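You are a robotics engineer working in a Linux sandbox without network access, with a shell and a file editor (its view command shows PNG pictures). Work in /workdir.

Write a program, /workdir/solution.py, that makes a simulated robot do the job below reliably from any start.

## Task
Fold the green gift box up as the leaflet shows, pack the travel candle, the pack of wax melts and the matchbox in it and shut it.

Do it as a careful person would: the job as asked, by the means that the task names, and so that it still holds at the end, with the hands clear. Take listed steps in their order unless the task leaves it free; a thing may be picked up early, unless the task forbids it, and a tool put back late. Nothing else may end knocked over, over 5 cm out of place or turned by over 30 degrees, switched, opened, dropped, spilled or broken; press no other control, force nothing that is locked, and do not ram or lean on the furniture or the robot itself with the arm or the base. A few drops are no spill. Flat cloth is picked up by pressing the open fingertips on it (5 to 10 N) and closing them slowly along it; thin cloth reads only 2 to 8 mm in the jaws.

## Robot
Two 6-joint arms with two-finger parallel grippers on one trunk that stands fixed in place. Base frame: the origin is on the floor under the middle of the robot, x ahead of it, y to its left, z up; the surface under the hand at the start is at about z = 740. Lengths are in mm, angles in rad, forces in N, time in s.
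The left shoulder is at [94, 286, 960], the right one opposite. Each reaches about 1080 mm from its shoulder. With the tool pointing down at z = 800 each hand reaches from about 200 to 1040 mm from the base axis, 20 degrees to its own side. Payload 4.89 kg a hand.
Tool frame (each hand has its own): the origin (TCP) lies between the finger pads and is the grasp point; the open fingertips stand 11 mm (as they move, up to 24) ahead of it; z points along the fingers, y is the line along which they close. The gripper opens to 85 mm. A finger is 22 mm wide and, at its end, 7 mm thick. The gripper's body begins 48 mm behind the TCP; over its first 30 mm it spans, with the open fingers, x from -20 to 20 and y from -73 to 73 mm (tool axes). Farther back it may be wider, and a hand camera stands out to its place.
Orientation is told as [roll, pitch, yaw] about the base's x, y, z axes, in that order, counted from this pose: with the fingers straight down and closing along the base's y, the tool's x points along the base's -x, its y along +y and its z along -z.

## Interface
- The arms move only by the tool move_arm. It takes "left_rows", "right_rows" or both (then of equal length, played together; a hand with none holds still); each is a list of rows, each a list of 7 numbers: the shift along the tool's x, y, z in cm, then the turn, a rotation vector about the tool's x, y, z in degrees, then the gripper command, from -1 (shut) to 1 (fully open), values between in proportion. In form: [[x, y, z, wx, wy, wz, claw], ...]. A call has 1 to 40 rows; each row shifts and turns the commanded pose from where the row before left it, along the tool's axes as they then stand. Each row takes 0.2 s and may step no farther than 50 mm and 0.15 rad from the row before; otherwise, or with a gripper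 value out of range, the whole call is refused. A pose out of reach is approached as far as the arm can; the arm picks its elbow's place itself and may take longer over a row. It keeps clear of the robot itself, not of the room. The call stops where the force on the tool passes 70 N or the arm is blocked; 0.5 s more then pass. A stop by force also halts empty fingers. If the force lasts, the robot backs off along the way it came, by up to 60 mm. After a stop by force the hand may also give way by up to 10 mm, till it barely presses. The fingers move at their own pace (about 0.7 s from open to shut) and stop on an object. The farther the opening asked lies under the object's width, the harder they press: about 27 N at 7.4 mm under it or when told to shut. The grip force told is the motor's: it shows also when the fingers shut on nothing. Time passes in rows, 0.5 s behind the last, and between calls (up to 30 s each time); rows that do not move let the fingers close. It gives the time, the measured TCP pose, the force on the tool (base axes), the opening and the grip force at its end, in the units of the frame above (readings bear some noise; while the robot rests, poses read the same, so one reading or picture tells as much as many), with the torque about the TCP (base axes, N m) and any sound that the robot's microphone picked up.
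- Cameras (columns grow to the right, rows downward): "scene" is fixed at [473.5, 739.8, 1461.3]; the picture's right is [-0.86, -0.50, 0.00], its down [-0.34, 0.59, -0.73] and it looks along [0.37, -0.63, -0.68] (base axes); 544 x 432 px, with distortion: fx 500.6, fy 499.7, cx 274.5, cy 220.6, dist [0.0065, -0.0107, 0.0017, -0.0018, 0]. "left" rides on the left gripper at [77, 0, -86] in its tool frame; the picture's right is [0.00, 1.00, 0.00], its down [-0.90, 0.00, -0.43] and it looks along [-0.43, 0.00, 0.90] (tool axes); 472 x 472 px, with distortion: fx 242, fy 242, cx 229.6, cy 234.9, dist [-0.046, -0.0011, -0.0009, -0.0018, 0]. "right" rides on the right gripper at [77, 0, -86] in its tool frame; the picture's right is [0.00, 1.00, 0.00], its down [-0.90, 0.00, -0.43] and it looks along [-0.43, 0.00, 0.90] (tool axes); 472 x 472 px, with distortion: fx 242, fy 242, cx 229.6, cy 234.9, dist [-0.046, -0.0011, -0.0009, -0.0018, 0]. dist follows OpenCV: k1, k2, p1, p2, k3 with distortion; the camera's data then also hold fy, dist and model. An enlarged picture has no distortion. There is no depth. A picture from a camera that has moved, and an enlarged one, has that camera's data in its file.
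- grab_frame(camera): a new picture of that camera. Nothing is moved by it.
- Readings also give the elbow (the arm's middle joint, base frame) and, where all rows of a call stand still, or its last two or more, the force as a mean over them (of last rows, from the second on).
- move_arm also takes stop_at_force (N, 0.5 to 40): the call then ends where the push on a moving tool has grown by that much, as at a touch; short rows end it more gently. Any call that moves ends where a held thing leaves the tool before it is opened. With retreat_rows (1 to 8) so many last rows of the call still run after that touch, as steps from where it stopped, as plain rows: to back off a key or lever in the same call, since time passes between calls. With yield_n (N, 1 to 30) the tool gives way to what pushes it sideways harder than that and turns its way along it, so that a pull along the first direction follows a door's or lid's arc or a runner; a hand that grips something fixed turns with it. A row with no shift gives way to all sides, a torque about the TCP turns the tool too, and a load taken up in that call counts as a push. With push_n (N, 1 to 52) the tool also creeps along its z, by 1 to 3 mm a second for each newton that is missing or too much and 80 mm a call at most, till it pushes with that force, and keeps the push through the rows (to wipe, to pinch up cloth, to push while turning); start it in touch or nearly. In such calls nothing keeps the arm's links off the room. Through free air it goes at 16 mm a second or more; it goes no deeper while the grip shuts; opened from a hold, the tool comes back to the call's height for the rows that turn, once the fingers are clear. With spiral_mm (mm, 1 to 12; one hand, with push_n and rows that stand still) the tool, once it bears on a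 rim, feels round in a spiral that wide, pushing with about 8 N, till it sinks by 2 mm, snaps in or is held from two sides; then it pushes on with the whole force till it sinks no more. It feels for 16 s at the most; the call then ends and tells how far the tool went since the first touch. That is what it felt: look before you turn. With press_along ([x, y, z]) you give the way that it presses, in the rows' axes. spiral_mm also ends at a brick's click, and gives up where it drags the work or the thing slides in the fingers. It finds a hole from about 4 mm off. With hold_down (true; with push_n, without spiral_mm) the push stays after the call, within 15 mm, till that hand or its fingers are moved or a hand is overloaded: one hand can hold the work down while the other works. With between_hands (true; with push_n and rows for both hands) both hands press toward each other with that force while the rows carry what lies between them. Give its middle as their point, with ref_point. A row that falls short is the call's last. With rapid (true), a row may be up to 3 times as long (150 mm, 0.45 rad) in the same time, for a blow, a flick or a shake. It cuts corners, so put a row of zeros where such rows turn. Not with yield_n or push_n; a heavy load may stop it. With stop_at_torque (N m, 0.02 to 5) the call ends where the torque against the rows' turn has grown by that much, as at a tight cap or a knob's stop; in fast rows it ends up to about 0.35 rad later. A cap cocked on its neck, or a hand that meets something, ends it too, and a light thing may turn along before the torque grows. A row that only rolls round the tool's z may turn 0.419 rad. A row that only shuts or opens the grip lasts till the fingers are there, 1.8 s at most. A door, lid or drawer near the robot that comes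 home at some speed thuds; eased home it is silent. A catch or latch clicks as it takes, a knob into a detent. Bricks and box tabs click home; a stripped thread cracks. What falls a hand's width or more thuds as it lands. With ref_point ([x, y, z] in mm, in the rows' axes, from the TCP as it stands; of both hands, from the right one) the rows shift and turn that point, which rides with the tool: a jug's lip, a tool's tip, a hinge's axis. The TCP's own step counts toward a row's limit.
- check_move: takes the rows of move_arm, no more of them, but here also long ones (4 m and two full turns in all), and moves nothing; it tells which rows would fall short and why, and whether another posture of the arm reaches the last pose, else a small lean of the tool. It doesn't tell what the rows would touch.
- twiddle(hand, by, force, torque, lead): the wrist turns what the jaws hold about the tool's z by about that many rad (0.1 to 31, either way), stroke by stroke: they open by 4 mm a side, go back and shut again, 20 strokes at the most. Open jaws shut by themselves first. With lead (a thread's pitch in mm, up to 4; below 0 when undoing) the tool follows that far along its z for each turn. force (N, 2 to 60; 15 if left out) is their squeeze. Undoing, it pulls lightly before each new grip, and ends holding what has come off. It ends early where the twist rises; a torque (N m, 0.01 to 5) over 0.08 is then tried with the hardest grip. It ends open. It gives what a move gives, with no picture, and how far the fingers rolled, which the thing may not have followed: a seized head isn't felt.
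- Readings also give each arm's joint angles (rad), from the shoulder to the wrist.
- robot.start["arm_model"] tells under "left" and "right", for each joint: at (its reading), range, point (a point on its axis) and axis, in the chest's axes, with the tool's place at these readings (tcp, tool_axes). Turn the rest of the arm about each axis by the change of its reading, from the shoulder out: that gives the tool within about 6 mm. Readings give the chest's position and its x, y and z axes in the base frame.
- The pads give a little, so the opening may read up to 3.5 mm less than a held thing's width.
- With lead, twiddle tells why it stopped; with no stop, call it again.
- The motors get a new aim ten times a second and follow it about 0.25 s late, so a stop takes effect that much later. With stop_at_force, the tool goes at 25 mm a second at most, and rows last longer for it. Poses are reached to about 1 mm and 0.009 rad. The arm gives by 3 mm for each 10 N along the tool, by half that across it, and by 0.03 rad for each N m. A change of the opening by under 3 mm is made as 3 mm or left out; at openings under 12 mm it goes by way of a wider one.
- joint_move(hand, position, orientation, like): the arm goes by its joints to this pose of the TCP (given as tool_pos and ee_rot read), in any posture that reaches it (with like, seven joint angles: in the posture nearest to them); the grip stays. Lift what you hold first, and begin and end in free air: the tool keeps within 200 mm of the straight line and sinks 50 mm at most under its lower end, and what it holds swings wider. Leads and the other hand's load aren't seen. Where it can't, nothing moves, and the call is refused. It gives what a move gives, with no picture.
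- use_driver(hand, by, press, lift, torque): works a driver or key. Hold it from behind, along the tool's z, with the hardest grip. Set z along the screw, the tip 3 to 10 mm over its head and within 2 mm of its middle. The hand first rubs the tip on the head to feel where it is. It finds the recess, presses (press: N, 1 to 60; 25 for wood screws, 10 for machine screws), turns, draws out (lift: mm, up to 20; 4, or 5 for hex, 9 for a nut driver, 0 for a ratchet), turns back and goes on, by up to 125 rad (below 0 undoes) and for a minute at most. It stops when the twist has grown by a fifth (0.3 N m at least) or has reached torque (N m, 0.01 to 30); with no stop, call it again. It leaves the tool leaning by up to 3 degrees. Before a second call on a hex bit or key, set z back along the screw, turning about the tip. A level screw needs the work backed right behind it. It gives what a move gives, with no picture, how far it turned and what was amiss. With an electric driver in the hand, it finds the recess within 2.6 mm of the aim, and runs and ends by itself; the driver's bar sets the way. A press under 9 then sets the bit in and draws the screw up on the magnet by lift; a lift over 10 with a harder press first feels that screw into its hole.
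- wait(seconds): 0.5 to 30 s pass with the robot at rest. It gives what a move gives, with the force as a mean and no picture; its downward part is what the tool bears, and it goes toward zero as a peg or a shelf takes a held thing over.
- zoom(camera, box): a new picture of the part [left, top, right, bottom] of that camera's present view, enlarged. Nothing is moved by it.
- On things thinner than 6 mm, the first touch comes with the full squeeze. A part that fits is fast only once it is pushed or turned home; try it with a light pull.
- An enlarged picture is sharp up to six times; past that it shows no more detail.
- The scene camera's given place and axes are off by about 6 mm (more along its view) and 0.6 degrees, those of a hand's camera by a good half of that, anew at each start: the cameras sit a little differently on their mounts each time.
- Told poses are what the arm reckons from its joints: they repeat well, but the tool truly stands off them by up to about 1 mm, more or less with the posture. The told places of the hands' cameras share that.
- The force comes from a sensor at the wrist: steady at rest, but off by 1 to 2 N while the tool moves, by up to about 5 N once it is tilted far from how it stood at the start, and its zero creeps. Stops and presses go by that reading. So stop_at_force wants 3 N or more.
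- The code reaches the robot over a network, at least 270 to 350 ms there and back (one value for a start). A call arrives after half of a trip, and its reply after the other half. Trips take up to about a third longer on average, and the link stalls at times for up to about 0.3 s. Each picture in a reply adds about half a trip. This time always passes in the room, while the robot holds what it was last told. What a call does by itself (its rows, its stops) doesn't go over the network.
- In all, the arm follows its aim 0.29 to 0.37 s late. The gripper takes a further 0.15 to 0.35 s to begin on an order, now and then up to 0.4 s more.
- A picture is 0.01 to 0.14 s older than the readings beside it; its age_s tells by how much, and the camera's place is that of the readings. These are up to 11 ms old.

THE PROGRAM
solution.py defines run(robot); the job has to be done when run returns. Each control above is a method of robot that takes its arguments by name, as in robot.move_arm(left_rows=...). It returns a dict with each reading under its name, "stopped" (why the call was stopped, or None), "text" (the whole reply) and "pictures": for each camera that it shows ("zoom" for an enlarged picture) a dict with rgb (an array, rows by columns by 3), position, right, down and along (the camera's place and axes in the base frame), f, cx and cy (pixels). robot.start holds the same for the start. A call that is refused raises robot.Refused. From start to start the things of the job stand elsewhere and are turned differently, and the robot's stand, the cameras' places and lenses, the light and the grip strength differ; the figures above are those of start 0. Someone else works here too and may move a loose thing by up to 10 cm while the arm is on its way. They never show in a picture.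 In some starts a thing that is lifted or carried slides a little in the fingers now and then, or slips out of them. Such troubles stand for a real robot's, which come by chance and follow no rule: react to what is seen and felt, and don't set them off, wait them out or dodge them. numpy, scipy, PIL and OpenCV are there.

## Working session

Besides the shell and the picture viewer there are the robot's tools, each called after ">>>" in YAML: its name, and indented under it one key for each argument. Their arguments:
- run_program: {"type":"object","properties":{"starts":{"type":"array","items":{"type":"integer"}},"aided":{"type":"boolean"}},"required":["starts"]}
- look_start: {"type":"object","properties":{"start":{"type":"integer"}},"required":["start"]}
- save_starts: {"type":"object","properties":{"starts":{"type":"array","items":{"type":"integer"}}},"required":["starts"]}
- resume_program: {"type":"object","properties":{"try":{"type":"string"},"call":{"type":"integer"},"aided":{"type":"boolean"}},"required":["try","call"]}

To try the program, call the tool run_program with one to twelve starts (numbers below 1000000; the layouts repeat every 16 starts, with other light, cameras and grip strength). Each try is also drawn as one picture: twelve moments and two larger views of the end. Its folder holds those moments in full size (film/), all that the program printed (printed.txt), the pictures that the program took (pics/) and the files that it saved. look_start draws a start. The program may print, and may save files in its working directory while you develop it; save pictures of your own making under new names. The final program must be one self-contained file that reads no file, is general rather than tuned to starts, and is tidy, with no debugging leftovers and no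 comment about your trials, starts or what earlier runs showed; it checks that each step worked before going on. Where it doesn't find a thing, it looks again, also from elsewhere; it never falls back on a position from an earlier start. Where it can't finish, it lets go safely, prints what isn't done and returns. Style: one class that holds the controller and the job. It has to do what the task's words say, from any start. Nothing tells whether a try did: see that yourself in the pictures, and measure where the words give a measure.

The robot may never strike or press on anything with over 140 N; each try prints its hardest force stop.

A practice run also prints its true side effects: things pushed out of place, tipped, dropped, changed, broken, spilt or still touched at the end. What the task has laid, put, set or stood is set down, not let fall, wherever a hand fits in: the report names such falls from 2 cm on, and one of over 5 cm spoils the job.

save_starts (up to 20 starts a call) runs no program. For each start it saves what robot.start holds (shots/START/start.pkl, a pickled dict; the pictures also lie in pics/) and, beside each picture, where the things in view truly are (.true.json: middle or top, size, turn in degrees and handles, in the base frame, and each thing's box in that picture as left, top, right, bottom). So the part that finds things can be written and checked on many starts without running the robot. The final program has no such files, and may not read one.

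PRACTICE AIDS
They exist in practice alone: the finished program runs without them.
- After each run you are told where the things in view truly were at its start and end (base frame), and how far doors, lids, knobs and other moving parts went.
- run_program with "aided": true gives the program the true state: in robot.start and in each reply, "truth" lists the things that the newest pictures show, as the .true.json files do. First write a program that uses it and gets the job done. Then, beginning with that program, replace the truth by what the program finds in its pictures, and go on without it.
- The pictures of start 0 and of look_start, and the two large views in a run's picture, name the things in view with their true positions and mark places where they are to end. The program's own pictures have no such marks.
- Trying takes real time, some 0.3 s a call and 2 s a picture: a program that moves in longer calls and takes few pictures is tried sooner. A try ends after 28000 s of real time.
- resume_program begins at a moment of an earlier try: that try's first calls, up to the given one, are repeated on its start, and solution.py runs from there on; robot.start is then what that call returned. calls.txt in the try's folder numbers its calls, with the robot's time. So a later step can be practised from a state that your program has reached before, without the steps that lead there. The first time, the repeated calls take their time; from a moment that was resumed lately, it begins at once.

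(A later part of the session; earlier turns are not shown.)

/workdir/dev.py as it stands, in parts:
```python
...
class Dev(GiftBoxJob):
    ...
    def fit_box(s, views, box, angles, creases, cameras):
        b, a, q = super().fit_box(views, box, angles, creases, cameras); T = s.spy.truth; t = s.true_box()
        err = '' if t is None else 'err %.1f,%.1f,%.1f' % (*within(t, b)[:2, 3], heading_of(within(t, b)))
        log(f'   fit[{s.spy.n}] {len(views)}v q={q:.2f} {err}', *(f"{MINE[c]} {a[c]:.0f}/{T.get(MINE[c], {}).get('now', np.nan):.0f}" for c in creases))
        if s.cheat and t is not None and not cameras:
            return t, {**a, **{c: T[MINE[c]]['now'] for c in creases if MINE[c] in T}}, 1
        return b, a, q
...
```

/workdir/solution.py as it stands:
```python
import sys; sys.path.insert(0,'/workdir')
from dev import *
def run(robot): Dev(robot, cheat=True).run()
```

View /workdir/runs/032_start0/film.png

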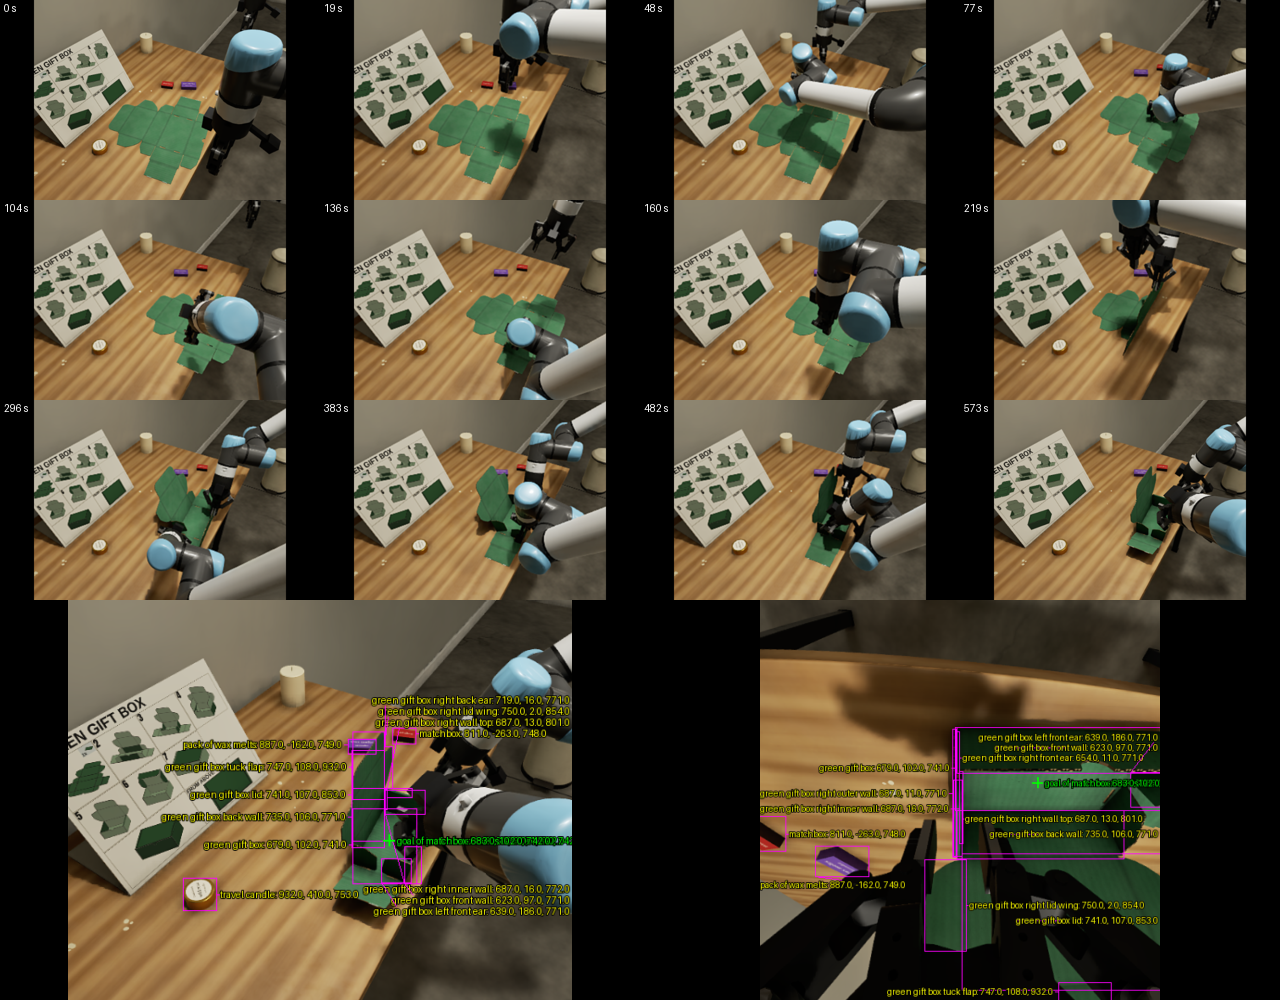

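```bash
cd /workdir && sed -i 's/cheat=True/cheat=False/' solution.py && sed -i "s/out.append(f\"{n.split()\[-1\]}@\"/out.append(f\"{n.split()[-1] if n in THINGS or 'box' in n else n}@\"/; s/T.get(MINE\[c\], {}).get('now', np.nan)/T.get(MINE[c], {}).get('now', np.nan) if MINE[c] in s.spy.fresh else np.nan/" dev.py
```

```text
(no output)
```

>>> run_program:
  starts: [1,3,8,13]
  aided: true

```text
start 1: the program ran to its end; ended at 316 s after 158 calls; force stops 0; side effects: none; picture: runs/033_start1/film.png
truly, at the start (base frame, mm): green gift box middle [770.0, 216.0, 741.0], turned -126.0 degrees; travel candle middle [971.0, 507.0, 753.0], turned -139.0 degrees; green gift box inside top [773.0, 214.0, 742.0], turned -126.0 degrees; pack of wax melts middle [872.0, 20.0, 751.0], turned 9.0 degrees; matchbox middle [940.0, -135.0, 748.0], turned -56.0 degrees; green gift box right inner wall middle [661.0, 67.0, 741.0], turned to -0.0 degrees (shut 90.0, open 0.0); green gift box front wall middle [703.0, 265.0, 741.0], turned to 0.0 degrees (shut 90.0, open 0.0); green gift box right wall top middle [680.0, 92.0, 741.0], turned to -0.0 degrees (shut 90.0, open 0.0); green gift box left front ear middle [770.0, 355.0, 741.0], turned to -0.0 degrees (shut 90.0, open 0.0); green gift box right front ear middle [638.0, 174.0, 741.0], turned to 0.0 degrees (shut 90.0, open 0.0); green gift box right outer wall middle [699.0, 119.0, 741.0], turned to 0.0 degrees (shut 90.0, open 0.0); green gift box right back ear middle [770.0, 78.0, 741.0], turned to 0.0 degrees (shut 90.0, open 0.0); green gift box right lid wing middle [843.0, 33.0, 741.0], turned to -0.0 degrees (shut 90.0, open 0.0); green gift box left outer wall middle [841.0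, 314.0, 741.0], turned to -0.0 degrees (shut 90.0, open 0.0)
truly, at the end (base frame, mm): green gift box middle [718.0, 187.0, 741.0], turned -113.0 degrees; travel candle middle [971.0, 507.0, 753.0], turned -139.0 degrees; green gift box inside top [722.0, 185.0, 742.0], turned -113.0 degrees; pack of wax melts middle [888.0, -239.0, 749.0], turned 43.0 degrees; matchbox middle [940.0, -135.0, 748.0], turned -56.0 degrees; pillar candle middle [1170.0, -270.0, 795.0], turned 180.0 degrees; green gift box right lid wing middle [832.0, 26.0, 741.0], turned to 0.0 degrees (shut 90.0, open 0.0); green gift box front wall middle [641.0, 219.0, 741.0], turned to 0.0 degrees (shut 90.0, open 0.0); green gift box left outer wall middle [765.0, 298.0, 741.0], turned to 0.0 degrees (shut 90.0, open 0.0); green gift box back wall middle [795.0, 155.0, 741.0], turned to -0.0 degrees (shut 90.0, open 0.0); green gift box left front ear middle [685.0, 321.0, 741.0], turned to 0.0 degrees (shut 90.0, open 0.0); green gift box left back ear middle [837.0, 259.0, 741.0], turned to 0.0 degrees (shut 90.0, open 0.0); green gift box left wall top middle [777.0, 328.0, 741.0], turned to -0.0 degrees (shut 90.0, open 0.0); green gift box right outer wall middle [672.0, 75.0, 741.0], turned to 0.0 degrees (shut 90.0, open 0.0); green gift box right front ear middle [599.0, 115.0, 741.0], turned to 0.0 degrees (shut 90.0, open 0.0); green gift box left inner wall middle [789.0, 358.0, 741.0], turned to -0.0 degrees (shut 90.0, open 0.0)
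truly, parts that move: green gift box right inner wall turns from 90 (shut) to 0 (open) degrees: -0 at the start, -0 to -0 on the way, -0 at the end; green gift box front wall turns from 90 (shut) to 0 (open) degrees: 0 at the start, 0 to 0 on the way, 0 at the end; green gift box right wall top turns from 90 (shut) to 0 (open) degrees: -0 at the start, -0 to -0 on the way, 0 at the end; green gift box left front ear turns from 90 (shut) to 0 (open) degrees: -0 at the start, -0 to -0 on the way, 0 at the end; green gift box right front ear turns from 90 (shut) to 0 (open) degrees: 0 at the start, 0 to 0 on the way, 0 at the end; green gift box right outer wall turns from 90 (shut) to 0 (open) degrees: 0 at the start, 0 to 0 on the way, 0 at the end; green gift box right back ear turns from 90 (shut) to 0 (open) degrees: 0 at the start, 0 to 0 on the way, 0 at the end; green gift box right lid wing turns from 90 (shut) to 0 (open) degrees: -0 at the start, -0 to -0 on the way, 0 at the end
Stopped, as the blank cannot be slid to its place. Not done: take up the blank; raise the front and back walls; fold the ears in; raise the side walls and roll the inner walls in; pack the things; fold the lid's wings; fold the tuck flap; shut the lid.

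start 3: the program ran to its end; ended at 10 s after 7 calls; force stops 0; side effects: none; picture: runs/033_start3/film.png
truly, at the start (base frame, mm): green gift box middle [780.0, 157.0, 741.0], turned 42.0 degrees; travel candle middle [991.0, 484.0, 753.0], turned -35.0 degrees; green gift box inside top [777.0, 160.0, 742.0], turned 42.0 degrees; pack of wax melts middle [1047.0, -182.0, 749.0], turned 122.0 degrees; matchbox middle [910.0, -184.0, 748.0], turned 138.0 degrees; green gift box tuck flap middle [617.0, 340.0, 741.0], turned to -0.0 degrees (shut 90.0, open 0.0); green gift box lid middle [670.0, 281.0, 741.0], turned to -0.0 degrees (shut 90.0, open 0.0); green gift box right lid wing middle [747.0, 351.0, 741.0], turned to 0.0 degrees (shut 90.0, open 0.0); green gift box left lid wing middle [590.0, 212.0, 741.0], turned to -0.0 degrees (shut 90.0, open 0.0); green gift box back wall middle [724.0, 219.0, 741.0], turned to -0.0 degrees (shut 90.0, open 0.0); green gift box right back ear middle [809.0, 292.0, 741.0], turned to 0.0 degrees (shut 90.0, open 0.0); green gift box left back ear middle [642.0, 144.0, 741.0], turned to 0.0 degrees (shut 90.0, open 0.0); green gift box right outer wall middle [870.0, 237.0, 741.0], turned to -0.0 degrees (shut 90.0, open 0.0); green gift box right wall top middle [894.0, 258.0, 741.0], turned to 0.0 degrees (shut 90.0, open 0.0); green gift box left inner wall middle [641.0, 34.0, 741.0], turned to 0.0 degrees (shut 90.0, open 0.0); green gift box right inner wall middle [918.0, 280.0, 741.0], turned to 0.0 degrees (shut 90.0, open 0.0)
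truly, at the end (base frame, mm): green gift box middle [780.0, 157.0, 741.0], turned 42.0 degrees; travel candle middle [991.0, 484.0, 753.0], turned -35.0 degrees; green gift box inside top [777.0, 160.0, 742.0], turned 42.0 degrees; pack of wax melts middle [1047.0, -182.0, 749.0], turned 122.0 degrees; matchbox middle [910.0, -184.0, 748.0], turned 138.0 degrees; green gift box back wall middle [724.0, 219.0, 741.0], turned to -0.0 degrees (shut 90.0, open 0.0); green gift box left back ear middle [642.0, 144.0, 741.0], turned to 0.0 degrees (shut 90.0, open 0.0); green gift box left outer wall middle [689.0, 76.0, 741.0], turned to -0.0 degrees (shut 90.0, open 0.0); green gift box front wall middle [835.0, 94.0, 741.0], turned to 0.0 degrees (shut 90.0, open 0.0); green gift box left wall top middle [665.0, 55.0, 741.0], turned to -0.0 degrees (shut 90.0, open 0.0); green gift box lid middle [670.0, 281.0, 741.0], turned to -0.0 degrees (shut 90.0, open 0.0); green gift box left front ear middle [750.0, 21.0, 741.0], turned to -0.0 degrees (shut 90.0, open 0.0); green gift box right back ear middle [809.0, 292.0, 741.0], turned to 0.0 degrees (shut 90.0, open 0.0); green gift box right outer wall middle [870.0, 237.0, 741.0], turned to -0.0 degrees (shut 90.0, open 0.0); green gift box left lid wing middle [590.0, 212.0, 741.0], turned to -0.0 degrees (shut 90.0, open 0.0); green gift box left inner wall middle [641.0, 34.0, 741.0], turned to 0.0 degrees (shut 90.0, open 0.0)
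truly, parts that move: green gift box tuck flap turns from 90 (shut) to 0 (open) degrees: -0 at the start, -0 to -0 on the way, -0 at the end; green gift box lid turns from 90 (shut) to 0 (open) degrees: -0 at the start, -0 to -0 on the way, -0 at the end; green gift box right lid wing turns from 90 (shut) to 0 (open) degrees: 0 at the start, 0 to 0 on the way, 0 at the end; green gift box left lid wing turns from 90 (shut) to 0 (open) degrees: -0 at the start, -0 to -0 on the way, -0 at the end; green gift box back wall turns from 90 (shut) to 0 (open) degrees: -0 at the start, -0 to -0 on the way, -0 at the end; green gift box right back ear turns from 90 (shut) to 0 (open) degrees: 0 at the start, 0 to 0 on the way, 0 at the end; green gift box left back ear turns from 90 (shut) to 0 (open) degrees: 0 at the start, 0 to 0 on the way, 0 at the end; green gift box right outer wall turns from 90 (shut) to 0 (open) degrees: -0 at the start, -0 to -0 on the way, -0 at the end
Stopped, as the table has no place where both hands can fold the box. Not done: find the blank and the things; take up the blank; raise the front and back walls; fold the ears in; raise the side walls and roll the inner walls in; pack the things; fold the lid's wings; fold the tuck flap; shut the lid.

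start 8: the program ran to its end; ended at 621 s after 228 calls; force stops 0; side effects: none; picture: runs/033_start8/film.png
truly, at the start (base frame, mm): green gift box middle [754.0, 198.0, 741.0], turned -150.0 degrees; travel candle middle [1022.0, 209.0, 753.0], turned -24.0 degrees; green gift box inside top [756.0, 195.0, 742.0], turned -150.0 degrees; pack of wax melts middle [800.0, -167.0, 749.0], turned -13.0 degrees; matchbox middle [623.0, -9.0, 748.0], turned 17.0 degrees; green gift box front wall middle [712.0, 270.0, 741.0], turned to 0.0 degrees (shut 90.0, open 0.0); green gift box left front ear middle [809.0, 325.0, 741.0], turned to -0.0 degrees (shut 90.0, open 0.0); green gift box right front ear middle [616.0, 213.0, 741.0], turned to -0.0 degrees (shut 90.0, open 0.0); green gift box right lid wing middle [747.0, 1.0, 741.0], turned to 0.0 degrees (shut 90.0, open 0.0); green gift box left outer wall middle [858.0, 259.0, 741.0], turned to -0.0 degrees (shut 90.0, open 0.0); green gift box left wall top middle [886.0, 275.0, 741.0], turned to 0.0 degrees (shut 90.0, open 0.0); green gift box right back ear middle [698.0, 71.0, 741.0], turned to 0.0 degrees (shut 90.0, open 0.0); green gift box left inner wall middle [914.0, 291.0, 741.0], turned to 0.0 degrees (shut 90.0, open 0.0); green gift box right inner wall middle [594.0, 105.0, 741.0], turned to 0.0 degrees (shut 90.0, open 0.0); green gift box right outer wall middle [649.0, 138.0, 741.0], turned to -0.0 degrees (shut 90.0, open 0.0); green gift box right wall top middle [621.0, 121.0, 741.0], turned to 0.0 degrees (shut 90.0, open 0.0)
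truly, at the end (base frame, mm): green gift box middle [720.0, 94.0, 741.0], turned -86.0 degrees; travel candle middle [1022.0, 209.0, 753.0], turned -24.0 degrees; green gift box inside top [724.0, 95.0, 742.0], turned -86.0 degrees; pack of wax melts middle [786.0, -244.0, 749.0], turned -13.0 degrees; matchbox middle [539.0, -171.0, 748.0], turned 17.0 degrees; green gift box left front ear middle [681.0, 180.0, 772.0], turned to 89.4 degrees (shut 90.0, open 0.0); green gift box left wall top middle [714.0, 183.0, 801.0], turned to 84.6 degrees (shut 90.0, open 0.0); green gift box left outer wall middle [713.0, 185.0, 771.0], turned to 89.5 degrees (shut 90.0, open 0.0); green gift box left inner wall middle [714.0, 180.0, 772.0], turned to 94.7 degrees (shut 90.0, open 0.0); green gift box left lid wing middle [757.0, 185.0, 856.0], turned to 75.2 degrees (shut 90.0, open 0.0); green gift box front wall middle [664.0, 90.0, 770.0], turned to 84.3 degrees (shut 90.0, open 0.0); green gift box right wall top middle [726.0, 6.0, 801.0], turned to 86.3 degrees (shut 90.0, open 0.0); green gift box left back ear middle [747.0, 185.0, 772.0], turned to 89.4 degrees (shut 90.0, open 0.0); green gift box right front ear middle [693.0, 4.0, 772.0], turned to 89.4 degrees (shut 90.0, open 0.0); green gift box right lid wing middle [769.0, 13.0, 856.0], turned to 84.9 degrees (shut 90.0, open 0.0); green gift box right inner wall middle [726.0, 9.0, 772.0], turned to 93.0 degrees (shut 90.0, open 0.0)
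truly, parts that move: green gift box front wall turns from 90 (shut) to 0 (open) degrees: 0 at the start, -2.4 to 141.4 on the way, 84.3 at the end; green gift box left front ear turns from 90 (shut) to 0 (open) degrees: -0 at the start, -4.2 to 155 on the way, 89.4 at the end; green gift box right front ear turns from 90 (shut) to 0 (open) degrees: -0 at the start, -4.2 to 155.5 on the way, 89.4 at the end; green gift box right lid wing turns from 90 (shut) to 0 (open) degrees: 0 at the start, -0.5 to 154.4 on the way, 84.9 at the end; green gift box left outer wall turns from 90 (shut) to 0 (open) degrees: -0 at the start, -0.1 to 91.2 on the way, 89.5 at the end; green gift box left wall top turns from 90 (shut) to 0 (open) degrees: 0 at the start, -9.6 to 89.4 on the way, 84.6 at the end; green gift box right back ear turns from 90 (shut) to 0 (open) degrees: 0 at the start, 0 to 162.5 on the way, 89.5 at the end; green gift box left inner wall turns from 90 (shut) to 0 (open) degrees: 0 at the start, -8.2 to 106.1 on the way, 94.7 at the end
Stopped, as the right side wall does not lock. Not done: raise the side walls and roll the inner walls in; pack the things; fold the lid's wings; fold the tuck flap; shut the lid.

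start 13: the program ran to its end; ended at 337 s after 155 calls; force stops 0; side effects: none; picture: runs/033_start13/film.png
truly, at the start (base frame, mm): green gift box middle [639.0, -489.0, 741.0], turned -83.0 degrees; travel candle middle [901.0, -233.0, 753.0], turned 76.0 degrees; green gift box inside top [643.0, -489.0, 742.0], turned -83.0 degrees; pack of wax melts middle [407.0, -792.0, 749.0], turned -95.0 degrees; matchbox middle [459.0, -533.0, 748.0], turned 36.0 degrees; green gift box front wall middle [556.0, -499.0, 741.0], turned to 0.0 degrees (shut 90.0, open 0.0); green gift box left inner wall middle [617.0, -306.0, 741.0], turned to 0.0 degrees (shut 90.0, open 0.0); green gift box left front ear middle [544.0, -388.0, 741.0], turned to -0.0 degrees (shut 90.0, open 0.0); green gift box left wall top middle [621.0, -337.0, 741.0], turned to 0.0 degrees (shut 90.0, open 0.0); green gift box right front ear middle [570.0, -610.0, 741.0], turned to -0.0 degrees (shut 90.0, open 0.0); green gift box left outer wall middle [625.0, -369.0, 741.0], turned to -0.0 degrees (shut 90.0, open 0.0); green gift box right outer wall middle [653.0, -610.0, 741.0], turned to -0.0 degrees (shut 90.0, open 0.0); green gift box left back ear middle [707.0, -369.0, 741.0], turned to 0.0 degrees (shut 90.0, open 0.0); green gift box right wall top middle [657.0, -642.0, 741.0], turned to 0.0 degrees (shut 90.0, open 0.0)
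truly, at the end (base frame, mm): green gift box middle [602.0, -411.0, 741.0], turned -103.0 degrees; travel candle middle [916.0, -160.0, 753.0], turned 76.0 degrees; green gift box inside top [606.0, -412.0, 742.0], turned -103.0 degrees; pack of wax melts middle [407.0, -792.0, 749.0], turned -95.0 degrees; matchbox middle [368.0, -600.0, 748.0], turned 35.0 degrees; green gift box right outer wall middle [574.0, -529.0, 741.0], turned to 0.0 degrees (shut 90.0, open 0.0); green gift box right wall top middle [566.0, -560.0, 741.0], turned to -0.0 degrees (shut 90.0, open 0.0); green gift box right front ear middle [496.0, -501.0, 741.0], turned to 0.0 degrees (shut 90.0, open 0.0); green gift box front wall middle [521.0, -392.0, 741.0], turned to 0.0 degrees (shut 90.0, open 0.0); green gift box right back ear middle [656.0, -539.0, 741.0], turned to 0.0 degrees (shut 90.0, open 0.0); green gift box back wall middle [683.0, -430.0, 741.0], turned to -0.0 degrees (shut 90.0, open 0.0); green gift box right inner wall middle [559.0, -591.0, 741.0], turned to -0.0 degrees (shut 90.0, open 0.0); green gift box left inner wall middle [645.0, -231.0, 741.0], turned to -0.0 degrees (shut 90.0, open 0.0); green gift box right lid wing middle [740.0, -552.0, 741.0], turned to 0.0 degrees (shut 90.0, open 0.0); green gift box lid middle [763.0, -450.0, 741.0], turned to 0.0 degrees (shut 90.0, open 0.0); green gift box left outer wall middle [630.0, -293.0, 741.0], turned to 0.0 degrees (shut 90.0, open 0.0)
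truly, parts that move: green gift box front wall turns from 90 (shut) to 0 (open) degrees: 0 at the start, 0 to 0 on the way, 0 at the end; green gift box left inner wall turns from 90 (shut) to 0 (open) degrees: 0 at the start, 0 to 0 on the way, -0 at the end; green gift box left front ear turns from 90 (shut) to 0 (open) degrees: -0 at the start, -0 to -0 on the way, 0 at the end; green gift box left wall top turns from 90 (shut) to 0 (open) degrees: 0 at the start, 0 to 0 on the way, 0 at the end; green gift box right front ear turns from 90 (shut) to 0 (open) degrees: -0 at the start, -0 to -0 on the way, 0 at the end; green gift box left outer wall turns from 90 (shut) to 0 (open) degrees: -0 at the start, -0 to -0 on the way, 0 at the end; green gift box right outer wall turns from 90 (shut) to 0 (open) degrees: -0 at the start, -0 to -0 on the way, 0 at the end; green gift box left back ear turns from 90 (shut) to 0 (open) degrees: 0 at the start, 0 to 0 on the way, 0 at the end
Stopped, as the blank cannot be slid to its place. Not done: take up the blank; raise the front and back walls; fold the ears in; raise the side walls and roll the inner walls in; pack the things; fold the lid's wings; fold the tuck flap; shut the lid.
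```

```bash
cd /workdir; ls; ls runs | tail -8
```

```text
__pycache__
build
dev.py
fake.py
geo.py
job.py
lg
lib.py
old
parts
pics
runs
sheet
shots
solution.py
stages.py
start0
029_start0
030_start0
032_start0
032_start2
033_start1
033_start13
033_start3
033_start8
```

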